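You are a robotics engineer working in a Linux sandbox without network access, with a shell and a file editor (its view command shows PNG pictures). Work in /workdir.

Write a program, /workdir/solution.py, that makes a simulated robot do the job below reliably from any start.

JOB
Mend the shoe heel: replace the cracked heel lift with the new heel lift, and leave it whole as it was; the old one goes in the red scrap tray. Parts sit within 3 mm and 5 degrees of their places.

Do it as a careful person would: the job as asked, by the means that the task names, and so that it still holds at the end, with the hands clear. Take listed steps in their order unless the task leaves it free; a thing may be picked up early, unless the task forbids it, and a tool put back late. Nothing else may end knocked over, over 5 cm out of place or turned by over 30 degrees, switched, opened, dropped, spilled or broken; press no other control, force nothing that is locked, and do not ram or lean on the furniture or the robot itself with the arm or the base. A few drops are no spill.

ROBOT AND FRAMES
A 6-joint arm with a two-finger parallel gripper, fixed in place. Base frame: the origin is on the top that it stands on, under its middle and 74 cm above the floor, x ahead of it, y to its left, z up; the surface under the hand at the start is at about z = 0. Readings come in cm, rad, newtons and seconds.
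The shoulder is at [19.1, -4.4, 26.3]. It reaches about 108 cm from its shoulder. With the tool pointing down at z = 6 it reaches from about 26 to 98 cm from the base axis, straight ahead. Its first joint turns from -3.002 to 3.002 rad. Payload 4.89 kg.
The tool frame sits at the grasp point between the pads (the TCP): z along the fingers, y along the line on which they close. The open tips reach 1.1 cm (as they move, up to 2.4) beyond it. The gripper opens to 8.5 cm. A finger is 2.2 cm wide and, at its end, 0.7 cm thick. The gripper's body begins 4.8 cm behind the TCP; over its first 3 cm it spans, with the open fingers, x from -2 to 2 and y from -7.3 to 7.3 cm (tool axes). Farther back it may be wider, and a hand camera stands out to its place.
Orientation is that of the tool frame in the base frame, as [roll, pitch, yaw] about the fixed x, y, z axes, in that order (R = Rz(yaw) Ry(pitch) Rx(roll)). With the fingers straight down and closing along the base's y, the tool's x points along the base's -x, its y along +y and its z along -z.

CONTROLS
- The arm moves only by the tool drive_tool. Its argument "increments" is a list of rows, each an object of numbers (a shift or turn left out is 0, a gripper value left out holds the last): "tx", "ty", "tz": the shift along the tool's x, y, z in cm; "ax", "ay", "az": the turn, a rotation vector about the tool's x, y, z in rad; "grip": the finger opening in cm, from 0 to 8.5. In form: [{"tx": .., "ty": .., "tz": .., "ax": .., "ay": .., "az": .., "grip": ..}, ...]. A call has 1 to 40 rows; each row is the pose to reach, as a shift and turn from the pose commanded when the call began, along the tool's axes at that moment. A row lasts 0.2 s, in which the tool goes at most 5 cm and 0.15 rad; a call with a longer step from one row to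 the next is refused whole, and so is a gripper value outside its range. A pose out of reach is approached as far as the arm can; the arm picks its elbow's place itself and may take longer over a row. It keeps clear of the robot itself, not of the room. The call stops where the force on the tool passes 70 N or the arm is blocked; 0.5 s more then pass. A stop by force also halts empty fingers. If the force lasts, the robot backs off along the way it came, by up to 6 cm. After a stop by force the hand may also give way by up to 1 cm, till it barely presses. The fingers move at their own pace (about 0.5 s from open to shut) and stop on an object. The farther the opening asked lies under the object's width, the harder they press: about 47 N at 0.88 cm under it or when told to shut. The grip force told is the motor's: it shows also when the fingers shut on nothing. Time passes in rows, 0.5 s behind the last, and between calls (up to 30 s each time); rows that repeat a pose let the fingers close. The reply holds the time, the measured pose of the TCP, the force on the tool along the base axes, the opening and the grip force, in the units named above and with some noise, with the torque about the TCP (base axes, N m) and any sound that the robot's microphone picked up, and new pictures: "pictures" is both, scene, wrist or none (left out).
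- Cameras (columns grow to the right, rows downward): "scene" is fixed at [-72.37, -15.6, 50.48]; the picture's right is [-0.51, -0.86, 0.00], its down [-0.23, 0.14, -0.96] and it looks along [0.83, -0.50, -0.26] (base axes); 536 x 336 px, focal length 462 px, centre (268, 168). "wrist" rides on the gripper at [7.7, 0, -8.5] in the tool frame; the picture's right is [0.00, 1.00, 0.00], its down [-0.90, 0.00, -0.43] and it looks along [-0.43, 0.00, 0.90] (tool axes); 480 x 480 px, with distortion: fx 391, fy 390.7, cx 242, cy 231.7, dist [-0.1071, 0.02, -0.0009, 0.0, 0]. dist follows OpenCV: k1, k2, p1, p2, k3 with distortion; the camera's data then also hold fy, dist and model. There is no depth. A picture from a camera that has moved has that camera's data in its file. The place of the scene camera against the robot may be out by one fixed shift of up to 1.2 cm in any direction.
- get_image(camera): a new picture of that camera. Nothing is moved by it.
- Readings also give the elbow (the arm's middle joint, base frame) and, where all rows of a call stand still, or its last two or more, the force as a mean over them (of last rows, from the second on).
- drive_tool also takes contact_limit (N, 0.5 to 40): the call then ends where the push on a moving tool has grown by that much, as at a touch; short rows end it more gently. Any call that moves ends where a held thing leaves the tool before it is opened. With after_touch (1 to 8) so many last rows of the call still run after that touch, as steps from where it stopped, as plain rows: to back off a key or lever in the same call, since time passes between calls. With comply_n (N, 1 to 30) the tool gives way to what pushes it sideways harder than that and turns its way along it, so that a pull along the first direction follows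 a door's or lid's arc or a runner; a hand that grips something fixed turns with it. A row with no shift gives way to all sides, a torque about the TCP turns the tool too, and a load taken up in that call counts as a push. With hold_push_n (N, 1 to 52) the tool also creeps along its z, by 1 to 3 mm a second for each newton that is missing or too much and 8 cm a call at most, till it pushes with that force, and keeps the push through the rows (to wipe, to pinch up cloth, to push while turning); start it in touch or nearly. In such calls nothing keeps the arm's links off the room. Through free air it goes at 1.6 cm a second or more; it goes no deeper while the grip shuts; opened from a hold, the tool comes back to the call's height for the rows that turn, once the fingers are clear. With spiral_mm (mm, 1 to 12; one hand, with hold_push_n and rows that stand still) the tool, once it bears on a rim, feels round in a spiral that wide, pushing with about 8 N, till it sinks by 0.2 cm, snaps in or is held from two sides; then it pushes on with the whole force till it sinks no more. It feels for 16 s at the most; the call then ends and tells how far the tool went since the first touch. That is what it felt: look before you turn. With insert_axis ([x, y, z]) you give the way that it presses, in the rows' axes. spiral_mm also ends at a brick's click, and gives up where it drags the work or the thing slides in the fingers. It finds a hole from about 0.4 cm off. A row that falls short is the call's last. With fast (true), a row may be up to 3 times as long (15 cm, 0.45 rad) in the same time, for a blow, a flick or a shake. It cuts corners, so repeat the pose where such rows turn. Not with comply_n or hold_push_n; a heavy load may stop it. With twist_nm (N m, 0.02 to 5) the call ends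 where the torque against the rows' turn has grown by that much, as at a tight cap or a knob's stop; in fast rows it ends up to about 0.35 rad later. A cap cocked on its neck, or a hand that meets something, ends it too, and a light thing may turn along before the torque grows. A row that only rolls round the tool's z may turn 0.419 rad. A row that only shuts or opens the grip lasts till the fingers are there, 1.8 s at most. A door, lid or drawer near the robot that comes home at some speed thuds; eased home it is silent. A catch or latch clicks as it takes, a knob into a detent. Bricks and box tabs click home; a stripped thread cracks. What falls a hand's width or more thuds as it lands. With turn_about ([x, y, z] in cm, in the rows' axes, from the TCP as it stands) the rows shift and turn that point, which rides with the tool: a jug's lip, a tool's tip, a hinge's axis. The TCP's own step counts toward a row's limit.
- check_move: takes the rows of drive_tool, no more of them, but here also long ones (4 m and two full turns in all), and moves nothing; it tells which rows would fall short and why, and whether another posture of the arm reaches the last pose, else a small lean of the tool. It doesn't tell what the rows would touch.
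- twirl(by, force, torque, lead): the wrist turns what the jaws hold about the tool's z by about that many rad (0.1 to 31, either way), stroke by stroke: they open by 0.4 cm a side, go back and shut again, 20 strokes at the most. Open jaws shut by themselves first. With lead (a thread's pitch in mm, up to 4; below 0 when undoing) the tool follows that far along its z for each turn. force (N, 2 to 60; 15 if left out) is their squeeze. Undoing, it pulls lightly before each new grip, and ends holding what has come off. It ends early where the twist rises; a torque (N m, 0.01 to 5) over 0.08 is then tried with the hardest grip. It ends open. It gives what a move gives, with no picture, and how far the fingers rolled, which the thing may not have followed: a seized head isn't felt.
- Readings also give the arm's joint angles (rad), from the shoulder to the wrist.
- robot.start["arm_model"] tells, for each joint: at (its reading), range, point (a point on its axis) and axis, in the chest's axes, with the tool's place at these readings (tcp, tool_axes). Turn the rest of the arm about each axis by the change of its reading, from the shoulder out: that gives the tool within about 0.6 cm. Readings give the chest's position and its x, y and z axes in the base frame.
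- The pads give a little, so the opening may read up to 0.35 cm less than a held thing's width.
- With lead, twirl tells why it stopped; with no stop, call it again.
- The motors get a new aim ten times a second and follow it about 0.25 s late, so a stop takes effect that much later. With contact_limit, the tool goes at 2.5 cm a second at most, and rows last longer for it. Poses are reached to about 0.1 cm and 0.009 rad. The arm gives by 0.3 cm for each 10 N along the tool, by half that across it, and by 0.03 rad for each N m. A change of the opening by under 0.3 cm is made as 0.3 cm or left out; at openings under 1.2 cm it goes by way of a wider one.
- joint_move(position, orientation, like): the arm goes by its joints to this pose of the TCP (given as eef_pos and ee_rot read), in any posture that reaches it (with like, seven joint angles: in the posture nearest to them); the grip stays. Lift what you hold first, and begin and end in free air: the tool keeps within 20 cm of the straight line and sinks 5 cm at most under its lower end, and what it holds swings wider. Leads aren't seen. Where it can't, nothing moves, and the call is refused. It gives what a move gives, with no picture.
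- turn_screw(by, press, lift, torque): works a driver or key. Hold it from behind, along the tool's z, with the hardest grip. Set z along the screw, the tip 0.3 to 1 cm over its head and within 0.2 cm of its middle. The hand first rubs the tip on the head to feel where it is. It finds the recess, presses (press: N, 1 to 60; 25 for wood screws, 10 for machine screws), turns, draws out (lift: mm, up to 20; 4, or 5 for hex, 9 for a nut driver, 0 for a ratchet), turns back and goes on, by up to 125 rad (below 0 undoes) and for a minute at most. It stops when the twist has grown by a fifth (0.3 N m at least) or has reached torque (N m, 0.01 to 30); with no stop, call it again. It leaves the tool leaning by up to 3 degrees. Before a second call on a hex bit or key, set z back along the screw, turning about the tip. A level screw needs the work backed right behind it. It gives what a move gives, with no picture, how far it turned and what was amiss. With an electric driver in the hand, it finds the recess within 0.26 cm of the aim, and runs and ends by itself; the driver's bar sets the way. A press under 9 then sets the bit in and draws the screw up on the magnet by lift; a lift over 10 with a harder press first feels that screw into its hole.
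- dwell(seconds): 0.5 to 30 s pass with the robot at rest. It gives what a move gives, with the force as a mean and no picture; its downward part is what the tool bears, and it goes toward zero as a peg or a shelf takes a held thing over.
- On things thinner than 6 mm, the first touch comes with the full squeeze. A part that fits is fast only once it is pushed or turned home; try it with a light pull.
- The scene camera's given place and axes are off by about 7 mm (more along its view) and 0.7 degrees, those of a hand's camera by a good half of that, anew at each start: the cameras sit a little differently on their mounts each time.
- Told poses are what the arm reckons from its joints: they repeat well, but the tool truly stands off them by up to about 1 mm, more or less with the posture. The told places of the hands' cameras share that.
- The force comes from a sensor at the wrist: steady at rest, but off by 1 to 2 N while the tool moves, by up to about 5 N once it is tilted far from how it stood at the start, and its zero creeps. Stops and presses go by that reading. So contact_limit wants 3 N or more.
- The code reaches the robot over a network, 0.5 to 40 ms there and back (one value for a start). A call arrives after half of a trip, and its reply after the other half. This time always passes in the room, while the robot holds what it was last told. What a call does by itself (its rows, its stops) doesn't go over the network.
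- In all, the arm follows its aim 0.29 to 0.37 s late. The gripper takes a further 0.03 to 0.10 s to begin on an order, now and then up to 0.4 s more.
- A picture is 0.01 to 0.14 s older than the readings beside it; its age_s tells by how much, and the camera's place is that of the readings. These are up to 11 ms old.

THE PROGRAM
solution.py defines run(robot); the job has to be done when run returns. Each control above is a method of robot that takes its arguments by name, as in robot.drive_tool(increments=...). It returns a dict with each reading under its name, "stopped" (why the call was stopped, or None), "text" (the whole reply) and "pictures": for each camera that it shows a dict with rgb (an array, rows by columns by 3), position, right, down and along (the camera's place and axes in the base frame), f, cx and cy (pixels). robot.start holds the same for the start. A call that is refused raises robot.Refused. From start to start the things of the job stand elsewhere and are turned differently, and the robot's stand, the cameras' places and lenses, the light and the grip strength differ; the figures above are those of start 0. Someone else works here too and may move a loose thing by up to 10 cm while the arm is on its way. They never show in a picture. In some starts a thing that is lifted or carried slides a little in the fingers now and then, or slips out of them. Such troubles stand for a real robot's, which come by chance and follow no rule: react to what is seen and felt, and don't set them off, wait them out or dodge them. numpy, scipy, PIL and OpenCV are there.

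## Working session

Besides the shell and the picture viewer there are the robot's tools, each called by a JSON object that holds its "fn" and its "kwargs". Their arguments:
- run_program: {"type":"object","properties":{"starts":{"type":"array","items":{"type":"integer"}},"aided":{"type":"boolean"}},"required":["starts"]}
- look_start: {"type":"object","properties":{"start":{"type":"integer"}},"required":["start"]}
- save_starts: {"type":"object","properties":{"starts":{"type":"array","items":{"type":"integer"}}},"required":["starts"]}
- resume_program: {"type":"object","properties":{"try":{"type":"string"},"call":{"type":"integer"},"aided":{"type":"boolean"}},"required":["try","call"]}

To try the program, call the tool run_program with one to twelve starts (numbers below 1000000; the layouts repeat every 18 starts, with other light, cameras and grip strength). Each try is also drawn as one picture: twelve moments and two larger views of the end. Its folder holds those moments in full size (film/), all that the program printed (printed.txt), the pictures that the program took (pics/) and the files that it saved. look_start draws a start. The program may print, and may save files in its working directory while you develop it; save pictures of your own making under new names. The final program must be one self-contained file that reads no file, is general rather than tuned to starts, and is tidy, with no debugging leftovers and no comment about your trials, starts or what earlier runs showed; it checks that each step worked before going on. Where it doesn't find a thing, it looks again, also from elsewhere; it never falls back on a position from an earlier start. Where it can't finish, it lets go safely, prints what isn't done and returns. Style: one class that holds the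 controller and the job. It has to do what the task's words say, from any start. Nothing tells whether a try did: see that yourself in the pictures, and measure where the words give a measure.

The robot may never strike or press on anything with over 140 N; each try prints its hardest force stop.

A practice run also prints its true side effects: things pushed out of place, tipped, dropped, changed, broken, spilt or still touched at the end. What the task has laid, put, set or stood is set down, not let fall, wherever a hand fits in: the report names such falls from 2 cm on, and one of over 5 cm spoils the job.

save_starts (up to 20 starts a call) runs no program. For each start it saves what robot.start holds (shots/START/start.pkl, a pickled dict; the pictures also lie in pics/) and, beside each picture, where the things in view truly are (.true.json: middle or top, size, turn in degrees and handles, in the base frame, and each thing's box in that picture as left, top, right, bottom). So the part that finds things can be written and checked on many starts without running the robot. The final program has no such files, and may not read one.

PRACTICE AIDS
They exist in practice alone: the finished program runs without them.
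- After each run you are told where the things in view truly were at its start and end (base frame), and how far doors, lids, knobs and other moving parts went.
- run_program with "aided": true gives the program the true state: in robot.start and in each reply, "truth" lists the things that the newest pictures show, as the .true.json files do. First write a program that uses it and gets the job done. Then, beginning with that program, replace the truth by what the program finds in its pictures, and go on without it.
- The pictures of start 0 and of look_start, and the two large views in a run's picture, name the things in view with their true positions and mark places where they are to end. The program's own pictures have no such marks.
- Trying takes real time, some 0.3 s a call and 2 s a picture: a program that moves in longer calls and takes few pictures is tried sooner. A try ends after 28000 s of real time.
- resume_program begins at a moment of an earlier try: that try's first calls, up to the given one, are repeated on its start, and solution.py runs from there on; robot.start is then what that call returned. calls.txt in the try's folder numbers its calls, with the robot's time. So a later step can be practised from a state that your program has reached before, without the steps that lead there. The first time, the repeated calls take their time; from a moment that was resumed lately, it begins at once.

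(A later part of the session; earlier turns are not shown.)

View /workdir/view/a.png

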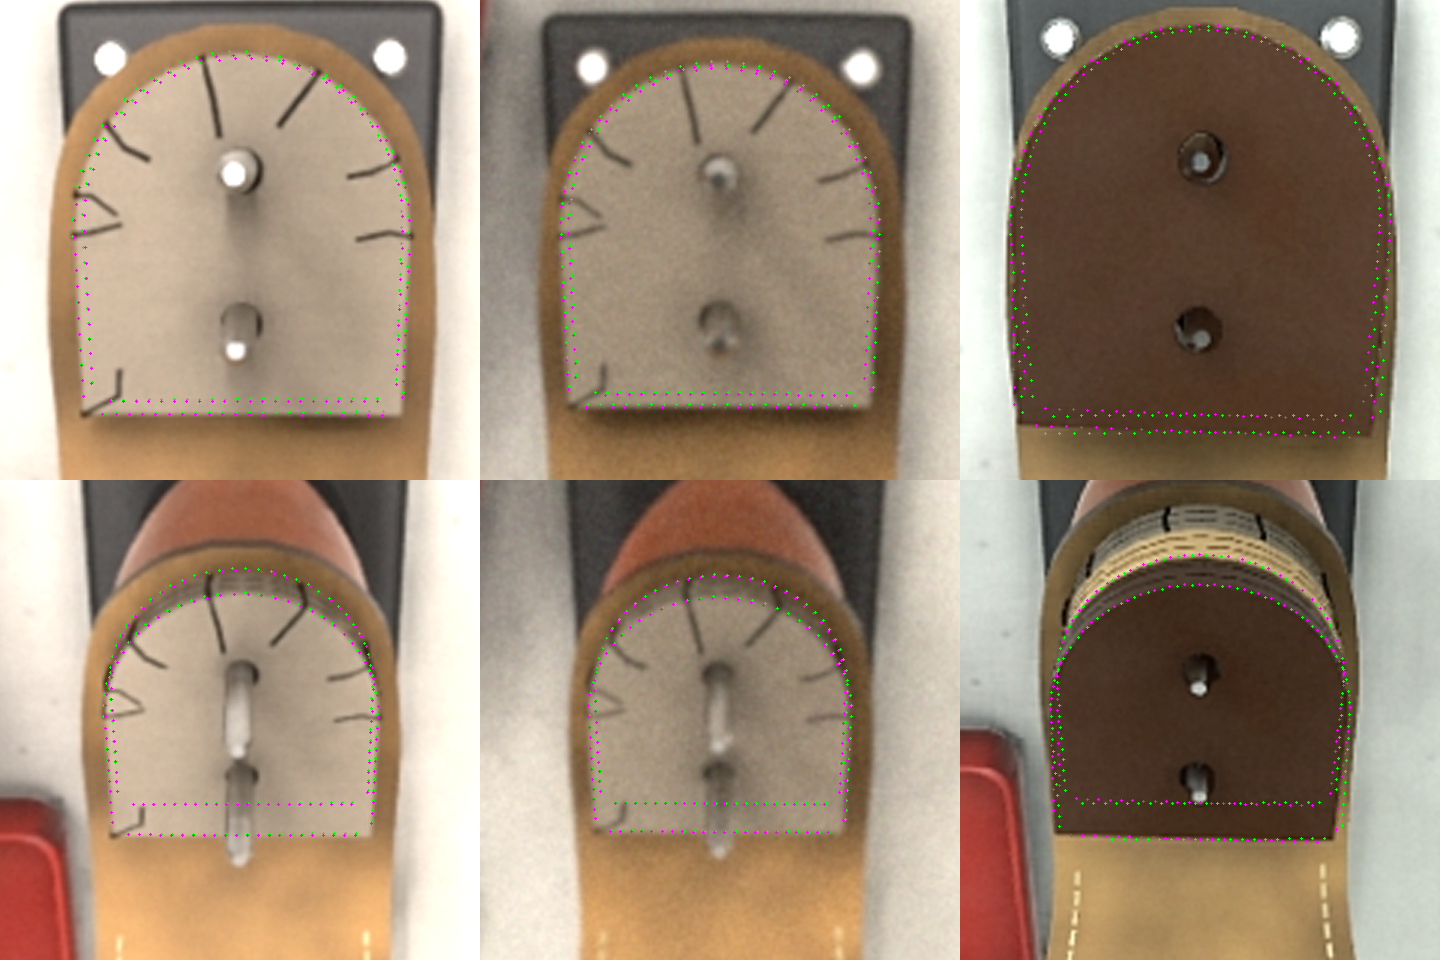

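```bash
cd /workdir && wc -l src.py && sed -n 1,420p src.py
```

```text
1054 src.py
"""Mend a stacked shoe heel.

The layers come off the heel's two pins one by one and are parked on the table, the cracked
lift goes in the scrap tray, and the heel is built up again on the new lift.

Lengths are in cm, angles in rad, forces in N. A pose is a 4 x 4 matrix in the base frame.
A lift's frame lies in the middle of its top face with x toward the straight edge. The shoe's
frame lies on the table under the heel with x toward the toe. The hand's frame lies at the TCP,
with z up the fingers and x the way that the camera looks.
"""
from itertools import combinations, product
from operator import itemgetter
from types import SimpleNamespace

import cv2
import numpy as np
from scipy.optimize import least_squares
from scipy.spatial import cKDTree
from scipy.spatial.transform import Rotation

TIP, DARK, PALE = "rubber heel tip", "dark heel lift", "pale heel lift"
CRACKED, NEW, TRAY = "cracked heel lift", "new heel lift", "scrap tray"
OLD_STACK = (CRACKED, PALE, DARK, TIP)
NEW_STACK = (NEW, PALE, DARK, TIP)

# Colours against the table's: log(red / green), log(green / blue), log(green); mean and spread.
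COLOURS = {
    TIP: ((0.01, -0.02, -1.5), (0.10, 0.10, 0.6)),
    DARK: ((0.35, 0.27, -1.6), (0.12, 0.12, 0.5)),
    PALE: ((0.17, 0.31, -0.45), (0.10, 0.10, 0.5)),
    CRACKED: ((0.05, 0.09, -0.8), (0.08, 0.08, 0.35)),
    NEW: ((0.49, 0.44, -0.95), (0.13, 0.13, 0.5)),
    "sole": ((0.21, 0.34, -0.35), (0.10, 0.12, 0.5)),
    "upper": ((0.48, 0.33, -1.1), (0.12, 0.10, 0.4)),
    TRAY: ((0.82, 0.06, -1.2), (0.42, 0.12, 1.0)),
}

LIFT_THICKNESS, LIFT_RADIUS, LIFT_HALF_LENGTH = 1.0, 2.5, 2.6
SEAT_HEIGHT, PIN_HEIGHT, HEEL_HEIGHT = 11.8, 15.3, 15.8
SHOE_X = (-3.2, -2.0, 0.0, 6.0, 10.0, 14.5, 18.0, 21.0, 22.4)
SHOE_HALF_WIDTH = (0.8, 2.4, 3.0, 3.0, 3.8, 4.5, 4.0, 2.4, 0.8)
SHOE_BOTTOM = (7.0, 7.0, 7.0, 7.0, 8.0, 11.0, 12.0, 12.5, 13.5)
SHOE_TOP = (11.8, 11.8, 11.8, 12.5, 14.5, 15.5, 15.5, 15.0, 14.5)
TRAY_HALF, TRAY_RIM, TRAY_FLOOR = (6.5, 4.75), 2.4, 0.4

WIDE, OPEN, EASED, GRIPPING, PRESSING = 8.5, 6.6, 5.8, 4.0, 1.5
FINGER_REACH = ((0.0, 2.0, 4.0, 5.0, 6.0, 7.0, 8.5), (2.44, 2.46, 2.29, 2.13, 1.94, 1.66, 1.13))
GRIP_AHEAD, GRIP_ABOVE = 0.7, 1.38
GRASP = np.array([[1, 0, 0, GRIP_AHEAD], [0, 1, 0, 0], [0, 0, 1, GRIP_ABOVE], [0, 0, 0, 1]])
TRAVEL_HEIGHT, SURVEY_HEIGHT = 20.5, 27.5
CAMERA_BEHIND, CAMERA_ABOVE = 7.7, 8.5
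MOST_SETBACKS = 25
HAND_TO_TOOL = np.diag([-1.0, 1.0, -1.0, 1.0])


class Trouble(Exception):
    """A step did not work out."""


def pose(position=(0.0, 0.0, 0.0), yaw=0.0, pitch=0.0, roll=0.0):
    matrix = np.eye(4)
    matrix[:3, :3] = Rotation.from_euler("ZYX", [yaw, pitch, roll]).as_matrix()
    matrix[:3, 3] = position
    return matrix


def angles(matrix):
    return Rotation.from_matrix(matrix[:3, :3]).as_euler("ZYX")


def raised(matrix, height):
    return pose((0.0, 0.0, height)) @ matrix


def apply(matrix, points):
    return np.asarray(points) @ matrix[:3, :3].T + matrix[:3, 3]


def between(frame, other):
    """The pose `other` as seen from `frame`."""
    return np.linalg.inv(frame) @ other


def wrap(angle):
    return (angle + np.pi) % (2 * np.pi) - np.pi


def bearing(point):
    return np.arctan2(point[1], point[0])


def grid(xs, ys, zs=(0.0,)):
    return np.array(list(product(xs, ys, zs)))


def best(scored):
    """The (score, result) pair with the highest score."""
    return max(scored, key=itemgetter(0), default=(0.0, None))


def ranked(costed):
    """The results of (cost, result) pairs, cheapest first."""
    return [result for _, result in sorted(costed, key=itemgetter(0))]


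def lift_distance(x, y):
    """Signed distance from a lift's outline."""
    round_back = np.hypot(np.minimum(x + LIFT_HALF_LENGTH - LIFT_RADIUS, 0), y) - LIFT_RADIUS
    return np.maximum(round_back, x - LIFT_HALF_LENGTH)


def tray_distance(x, y):
    return np.maximum(abs(x) - TRAY_HALF[0], abs(y) - TRAY_HALF[1])


def sole_distance(x, y):
    sides = abs(y) - np.interp(x, SHOE_X, SHOE_HALF_WIDTH)
    return np.maximum(sides, np.maximum(LIFT_HALF_LENGTH - x, x - SHOE_X[-1]))


def lift_outline():
    """Points round a lift's top face and their outward normals."""
    turn = np.linspace(0.5 * np.pi, 1.5 * np.pi, 34)
    normals = [(np.cos(a), np.sin(a), 0.0) for a in turn]
    points = [LIFT_RADIUS * np.array(n) + (LIFT_RADIUS - LIFT_HALF_LENGTH, 0, 0) for n in normals]
    for x, side in product(np.linspace(0.15, 2.3, 10), (-1.0, 1.0)):
        points.append((x, side * LIFT_RADIUS, 0.0))
        normals.append((0.0, side, 0.0))
    for y in np.linspace(-2.2, 2.2, 22):
        points.append((LIFT_HALF_LENGTH, y, 0.0))
        normals.append((1.0, 0.0, 0.0))
    return np.array(points), np.array(normals)


def lift_face(margin=0.0):
    """Points that fill a lift's top face, grown by a margin."""
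    points = grid(*[np.arange(-6.0, 6.1, 0.4)] * 2)
    return points[lift_distance(points[:, 0], points[:, 1]) <= margin]


def tray_rim():
    points = grid(np.linspace(-1, 1, 27) * TRAY_HALF[0], np.linspace(-1, 1, 20) * TRAY_HALF[1])
    return points[tray_distance(points[:, 0], points[:, 1]) > -0.6]


def shoe_body(layers=4):
    """Points that fill the shoe, its stand and so many layers of the heel."""
    points = grid(np.arange(-3.2, 22.6, 0.8), np.arange(-4.5, 4.6, 0.75), np.arange(7.0, 16.1, 1.0))
    x, y, z = points.T
    inside = ((abs(y) <= np.interp(x, SHOE_X, SHOE_HALF_WIDTH))
              & (z >= np.interp(x, SHOE_X, SHOE_BOTTOM)) & (z <= np.interp(x, SHOE_X, SHOE_TOP) + 0.5))
    heel = (lift_distance(x, y) < 0.2) & (z > SEAT_HEIGHT) & (z < SEAT_HEIGHT + layers * LIFT_THICKNESS + 0.5)
    plate = grid(np.linspace(-4.3, 9.6, 24), np.linspace(-4.4, 4.4, 16), (1.0,))
    post = grid((0.5, 2.0, 3.5), (-1.5, 0.0, 1.5), np.arange(1.0, 7.0))
    return np.vstack([points[inside | heel], plate, post])


def centred(in_hand):
    """A lift's pose in the hand once the fingers have centred and squared it."""
    quarters = np.round(angles(in_hand)[0] / (np.pi / 2))
    lean = np.arctan2(in_hand[0, 2], in_hand[2, 2])
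    return pose(in_hand[:3, 3] * (1, 0, 1), pitch=lean) @ pose(yaw=quarters * np.pi / 2)


def clearance(hand, opening, points):
    """How far the hand keeps from the points while it comes along its fingers to this pose."""
    jaw, reach = opening / 2, np.interp(opening, *FINGER_REACH)
    back, front, side, bottom = np.array([
        (-1.1, 1.1, jaw + 0.8, -reach),
        (-1.1, 1.1, jaw + 1.5, 1.0 - reach),
        (-2.0, 2.0, jaw + 3.1, 3.8 - reach),
        (-3.9, 3.9, 3.9, 7.8),
        (-10.0, 5.6, 1.9, 7.3)]).T
    x, y, z = apply(np.linalg.inv(hand), points).T[..., None]
    gaps = np.array([np.maximum(back - x, x - front), abs(y) - side, bottom - z])
    return (np.linalg.norm(np.maximum(gaps, 0), axis=0) + np.minimum(gaps.max(axis=0), 0)).min()


def make_view(picture):
    """A picture with its camera, and its colours taken against the table's."""
    rgb = picture["rgb"].astype(np.float32)
    red, green, blue = np.moveaxis(np.log(cv2.GaussianBlur(rgb, (0, 0), 1.2) + 8), 2, 0)
    colour = np.dstack([red - green, green - blue, green])
    grey = colour[::4, ::4].reshape(-1, 3)
    chroma = np.hypot(grey[:, 0], grey[:, 1])
    grey = grey[chroma <= max(0.27, np.percentile(chroma, 10))]
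    colour -= np.median(grey[grey[:, 2] >= np.percentile(grey[:, 2], 45)], axis=0)
    told = np.eye(4)
    told[:3] = np.column_stack([picture[key] for key in ("right", "down", "along", "position")])
    lens = np.array([[picture["f"], 0, picture["cx"]],
                     [0, picture.get("fy", picture["f"]), picture["cy"]], [0, 0, 1]], float)
    return SimpleNamespace(rgb=rgb, colour=colour, told=told, camera=told, lens=lens,
                           distortion=np.array(picture.get("dist", np.zeros(5)), float),
                           clear=np.ones(rgb.shape[:2], np.float32))


def project(view, points):
    """Pixels of points in the base frame; those far out of sight land outside the picture."""
    local = apply(np.linalg.inv(view.camera), points)
    x, y = np.moveaxis(local[..., :2] / np.maximum(local[..., 2:], 1e-3), -1, 0)
    x, y = np.clip(x, -1.2, 1.2), np.clip(y, -1.2, 1.2)
    k1, k2, p1, p2, k3 = view.distortion
    r = x * x + y * y
    radial = 1 + r * (k1 + r * (k2 + r * k3))
    bent = np.stack([x * radial + 2 * p1 * x * y + p2 * (r + 2 * x * x),
                     y * radial + p1 * (r + 2 * y * y) + 2 * p2 * x * y], axis=-1)
    return bent * np.diag(view.lens)[:2] + view.lens[:2, 2]


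def sight_lines(view, pixels):
    """Unit vectors toward pixels, in the camera's frame."""
    flat = cv2.undistortPoints(np.array(pixels, float).reshape(-1, 1, 2), view.lens, view.distortion)
    lines = np.column_stack([flat.reshape(-1, 2), np.ones(len(flat))])
    return lines / np.linalg.norm(lines, axis=1, keepdims=True)


def sample(image, pixels):
    """The image's values at pixels; zero outside it."""
    where = np.atleast_3d(pixels[None] if pixels.ndim == 2 else pixels).astype(np.float32)
    values = cv2.remap(image, where[..., 0], where[..., 1], cv2.INTER_LINEAR)
    return values[0] if pixels.ndim == 2 else values


def likeness(colour, name):
    mean, spread = np.float32(COLOURS[name])
    return np.exp(-0.5 * (((colour - mean) / spread) ** 2).sum(axis=-1) ** 2 / 3)


def colour_name(view, place):
    """The part that has the colour of this top face; None if there is none."""
    pixels = project(view, apply(place, lift_face(-0.5)))
    colours = sample(view.colour, pixels)[sample(view.clear, pixels) > 0.99]
    if len(colours) < 20:
        return None
    colour = np.median(colours, axis=0)
    distance, name = min((np.linalg.norm((colour - COLOURS[name][0]) / COLOURS[name][1]), name)
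                         for name in (*OLD_STACK, NEW))
    return name if distance < 3 else None


def is_bare(view, points):
    """Whether the view shows nothing but table at the points."""
    pixels = project(view, points)
    colours = sample(view.colour, pixels)[sample(view.clear, pixels) > 0.99]
    odd = (abs(colours[:, :2]).max(axis=1) > 0.1) | (colours[:, 2] < -0.8)
    return len(colours) > 0.6 * len(points) and odd.mean() < 0.03


def match(views, plane, half, step, shapes, yaws, size):
    """Find coloured shapes in a plane, within `half` of its origin.

    `shapes` holds (colour, distance function, width of the rim that is of another colour), and
    none reaches farther than `size`. Returns the best score, at most 1, and its pose.
    """
    margin = int(np.ceil(size / step))
    count = int(np.ceil(half / step)) + margin
    x, y = np.meshgrid(*[np.arange(-count, count + 1) * step] * 2)
    points = apply(plane, np.dstack([x, y, np.zeros_like(x)]))
    pixels = [project(view, points) for view in views]
    seen = [sample(view.clear, at) for view, at in zip(views, pixels)]
    colours = [sample(view.colour, at) for view, at in zip(views, pixels)]
    maps = [sum(s * (likeness(c, name) - 0.5) for s, c in zip(seen, colours)) / np.maximum(sum(seen), 1)
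            for name, _, _ in shapes]
    near = (slice(count - margin, count + margin + 1),) * 2
    found = []
    for yaw in yaws:
        along = x[near] * np.cos(yaw) + y[near] * np.sin(yaw)
        across = y[near] * np.cos(yaw) - x[near] * np.sin(yaw)
        scores = 0
        for values, (_, distance, rim) in zip(maps, shapes):
            away = distance(along, across)
            inside, outside = (away <= 0) & (away > -2 * rim), (away > 0) & (away <= rim)
            kernel = np.float32(inside / inside.sum() - outside / outside.sum())
            scores = scores + cv2.matchTemplate(np.float32(values), kernel, cv2.TM_CCORR) / len(shapes)
        row, column = np.unravel_index(scores.argmax(), scores.shape)
        at = (row + margin, column + margin)
        found.append((float(scores[row, column]), plane @ pose((x[at], y[at], 0.0), yaw)))
    return best(found)


def find_edges(view, pixels, normals, reach):
    """How far along the normals the clearest edge lies from each pixel, and how clear it is."""
    steps = np.arange(-reach - 1.5, reach + 1.6, 0.5)
    line = pixels[:, None] + steps[None, :, None] * normals[:, None]
    aside = (normals[:, ::-1] * (1, -1))[:, None]
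    profile = sum(sample(view.rgb, line + shift * aside) for shift in (-1.5, 0, 1.5)) / 3
    level = profile.mean(axis=(1, 2))[:, None, None] + 10
    light = level * ((profile + 10) / level) ** 2 / 2
    slope = np.linalg.norm(light[:, 4:] - light[:, :-4], axis=2)
    steps = steps[2:-2]
    index = (slope * np.exp(-0.5 * (steps / reach) ** 2))[:, 1:-1].argmax(axis=1) + 1
    before, peak, after = (slope[np.arange(len(index)), index + k] for k in (-1, 0, 1))
    shift = np.clip(0.5 * (after - before) / np.maximum(2 * peak - before - after, 1e-3), -1, 1)
    contrast = peak / (level.ravel() + 20)
    return steps[index] + 0.5 * shift, np.clip((contrast - 0.06) / 0.12, 0, 1)


def fit_lift(views, guess, slack, depth=0.85):
    """Fit a lift's outline to the edges in the views.

    `slack` tells how far the guess may be out (x, y, z, yaw, pitch, roll). Sides that face a camera
    end `depth` under the top. Returns the share of the outline that lies on edges, and the pose.
    """
    outline, normals = lift_outline()
    change, stiffness = np.zeros(6), np.diag(4.0 / np.square(slack))
    nudges = [pose(nudge[:3], *nudge[3:]) for nudge in 1e-3 * np.eye(6)]
    for reach in (8, 6, 4, 3, 3, 3):
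        lift = guess @ pose(change[:3], *change[3:])
        slopes, offsets, weights, seen = [], [], [], 0
        for view in views:
            facing = ((between(lift, view.camera)[:3, 3] - outline) * normals).sum(axis=1) > 0
            points = outline - np.outer(facing, (0, 0, depth))
            pixels = project(view, apply(lift, points))
            tangent = project(view, apply(lift, points + 0.05 * np.cross(normals, (0, 0, 1)))) - pixels
            across = tangent[:, ::-1] * (1, -1) / (np.linalg.norm(tangent, axis=1, keepdims=True) + 1e-9)
            offset, clearness = find_edges(view, pixels, across, reach)
            visible = sample(view.clear, pixels) > 0.99
            slopes.append(np.column_stack([
                ((project(view, apply(lift @ nudge, points)) - pixels) * across).sum(axis=1) / 1e-3
                for nudge in nudges]))
            offsets.append(offset)
            weights.append(clearness * visible)
            seen += visible.sum()
        slope, offset, clearness = np.vstack(slopes), np.concatenate(offsets), np.concatenate(weights)
        weighted = slope.T * (clearness / (1 + (offset / (0.3 * reach)) ** 2))
        change += np.linalg.solve(weighted @ slope + stiffness, weighted @ offset - stiffness @ change)
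    share = ((abs(offset) < 1.3) & (clearness > 0.3)).sum() / max(seen, 0.8 * len(outline))
    return float(share), guess @ pose(change[:3], *change[3:])


def fit_resting(views, guess):
    """Fit a lift that lies flat, or tilted if that fits clearly better."""
    share, flat = fit_lift(views, guess, (0.5, 0.5, 0.8, 0.2, 1e-4, 1e-4))
    if share > 0.88:
        return share, flat
    tilted = best(fit_lift(views, flat @ pose(pitch=pitch, roll=roll), (0.5, 0.5, 0.8, 0.2, 0.3, 0.3))
                  for pitch, roll in product((-0.3, 0.0, 0.3), repeat=2))
    return tilted if tilted[0] > share + 0.12 else (share, flat)


def feature_pairs(views):
    """For each two views, the sight lines of the features that both show."""
    sift, matcher = cv2.SIFT_create(contrastThreshold=0.012), cv2.BFMatcher()
    features = []
    for view in views:
        grey = cv2.normalize(view.rgb.mean(axis=2), None, 0, 255, cv2.NORM_MINMAX, cv2.CV_8U)
        marks, codes = sift.detectAndCompute(grey, np.uint8(view.clear))
        if len(marks) > 1:
            features.append((view, sight_lines(view, [np.subtract(m.pt, 0.25) for m in marks]), codes))
    pairs = []
    for (first, lines, codes), (second, other_lines, other_codes) in combinations(features, 2):
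        good = [nearest for nearest, rival in matcher.knnMatch(codes, other_codes, k=2)
                if nearest.distance < 0.75 * rival.distance]
        if good and np.linalg.norm(first.told[:3, 3] - second.told[:3, 3]) > 3:
            pairs.append((first.told, lines[[m.queryIdx for m in good]],
                          second.told, other_lines[[m.trainIdx for m in good]]))
    return pairs


def cross_lines(pairs, mount):
    """Where matched sight lines meet, by what angle they miss, and at what angle they cross."""
    points, misses, spreads = [], [], []
    for told, lines, other_told, other_lines in pairs:
        first, second = told @ mount, other_told @ mount
        a, b = lines @ first[:3, :3].T, other_lines @ second[:3, :3].T
        base, normal = second[:3, 3] - first[:3, 3], np.cross(a, b)
        spread = np.linalg.norm(normal, axis=1) + 1e-9
        distance = (np.cross(base, b) * normal).sum(axis=1) / spread ** 2
        points.append(first[:3, 3] + distance[:, None] * a)
        misses.append(normal @ base / np.sqrt((np.cross(base, a) ** 2 + np.cross(base, b) ** 2).sum(axis=1)))
        spreads.append(spread * (distance > 5))
    return np.vstack(points), np.concatenate(misses), np.concatenate(spreads)


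class HeelMender:
    """The arm's controller and the job."""

    def __init__(self, robot):
        self.robot = robot
        self.state = robot.start
        self.mount = np.eye(4)
        self.shoe = None
        self.scenery = np.zeros((0, 3))
        self.survey_views = []
        self.stack = list(OLD_STACK)
        self.places = {}
        self.missing = []
        self.taken_spots = []
        self.held = None
        self.in_hand = np.eye(4)
        self.scrapped = False
        self.fastened = False
        self.inspected = False

    # ----- moving -----

    @property
    def hand(self):
        tool = pose(self.state["eef_pos"], *self.state["ee_rot"][::-1])
        return tool @ HAND_TO_TOOL

    @property
    def table(self):
        return self.shoe[2, 3]

    def last_joint_at(self, goal):
        """About where the wrist's last joint stands at the goal, and the turn that takes it there."""
        unturned = self.state["joint angles"][-1] + wrap(bearing(goal[:3, 3]) - bearing(self.hand[:3, 3]))
        joint = wrap(unturned - (angles(goal)[0] - angles(self.hand)[0]))
        return joint, unturned - joint

    def rows_to(self, goal, step, turn_step=0.12):
        """Rows for a straight way to the goal that turns the way the wrist allows."""
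        start = self.hand
        shift, turn = goal[:3, 3] - start[:3, 3], angles(goal) - angles(start)
        turn[0] = self.last_joint_at(goal)[1]
        count = int(max(np.linalg.norm(shift) / step, np.linalg.norm(turn) / turn_step)) + 1
        rows = []
        for share in np.arange(1, count + 1) / count:
            way = pose(start[:3, 3] + share * shift, *(angles(start) + share * turn))
```

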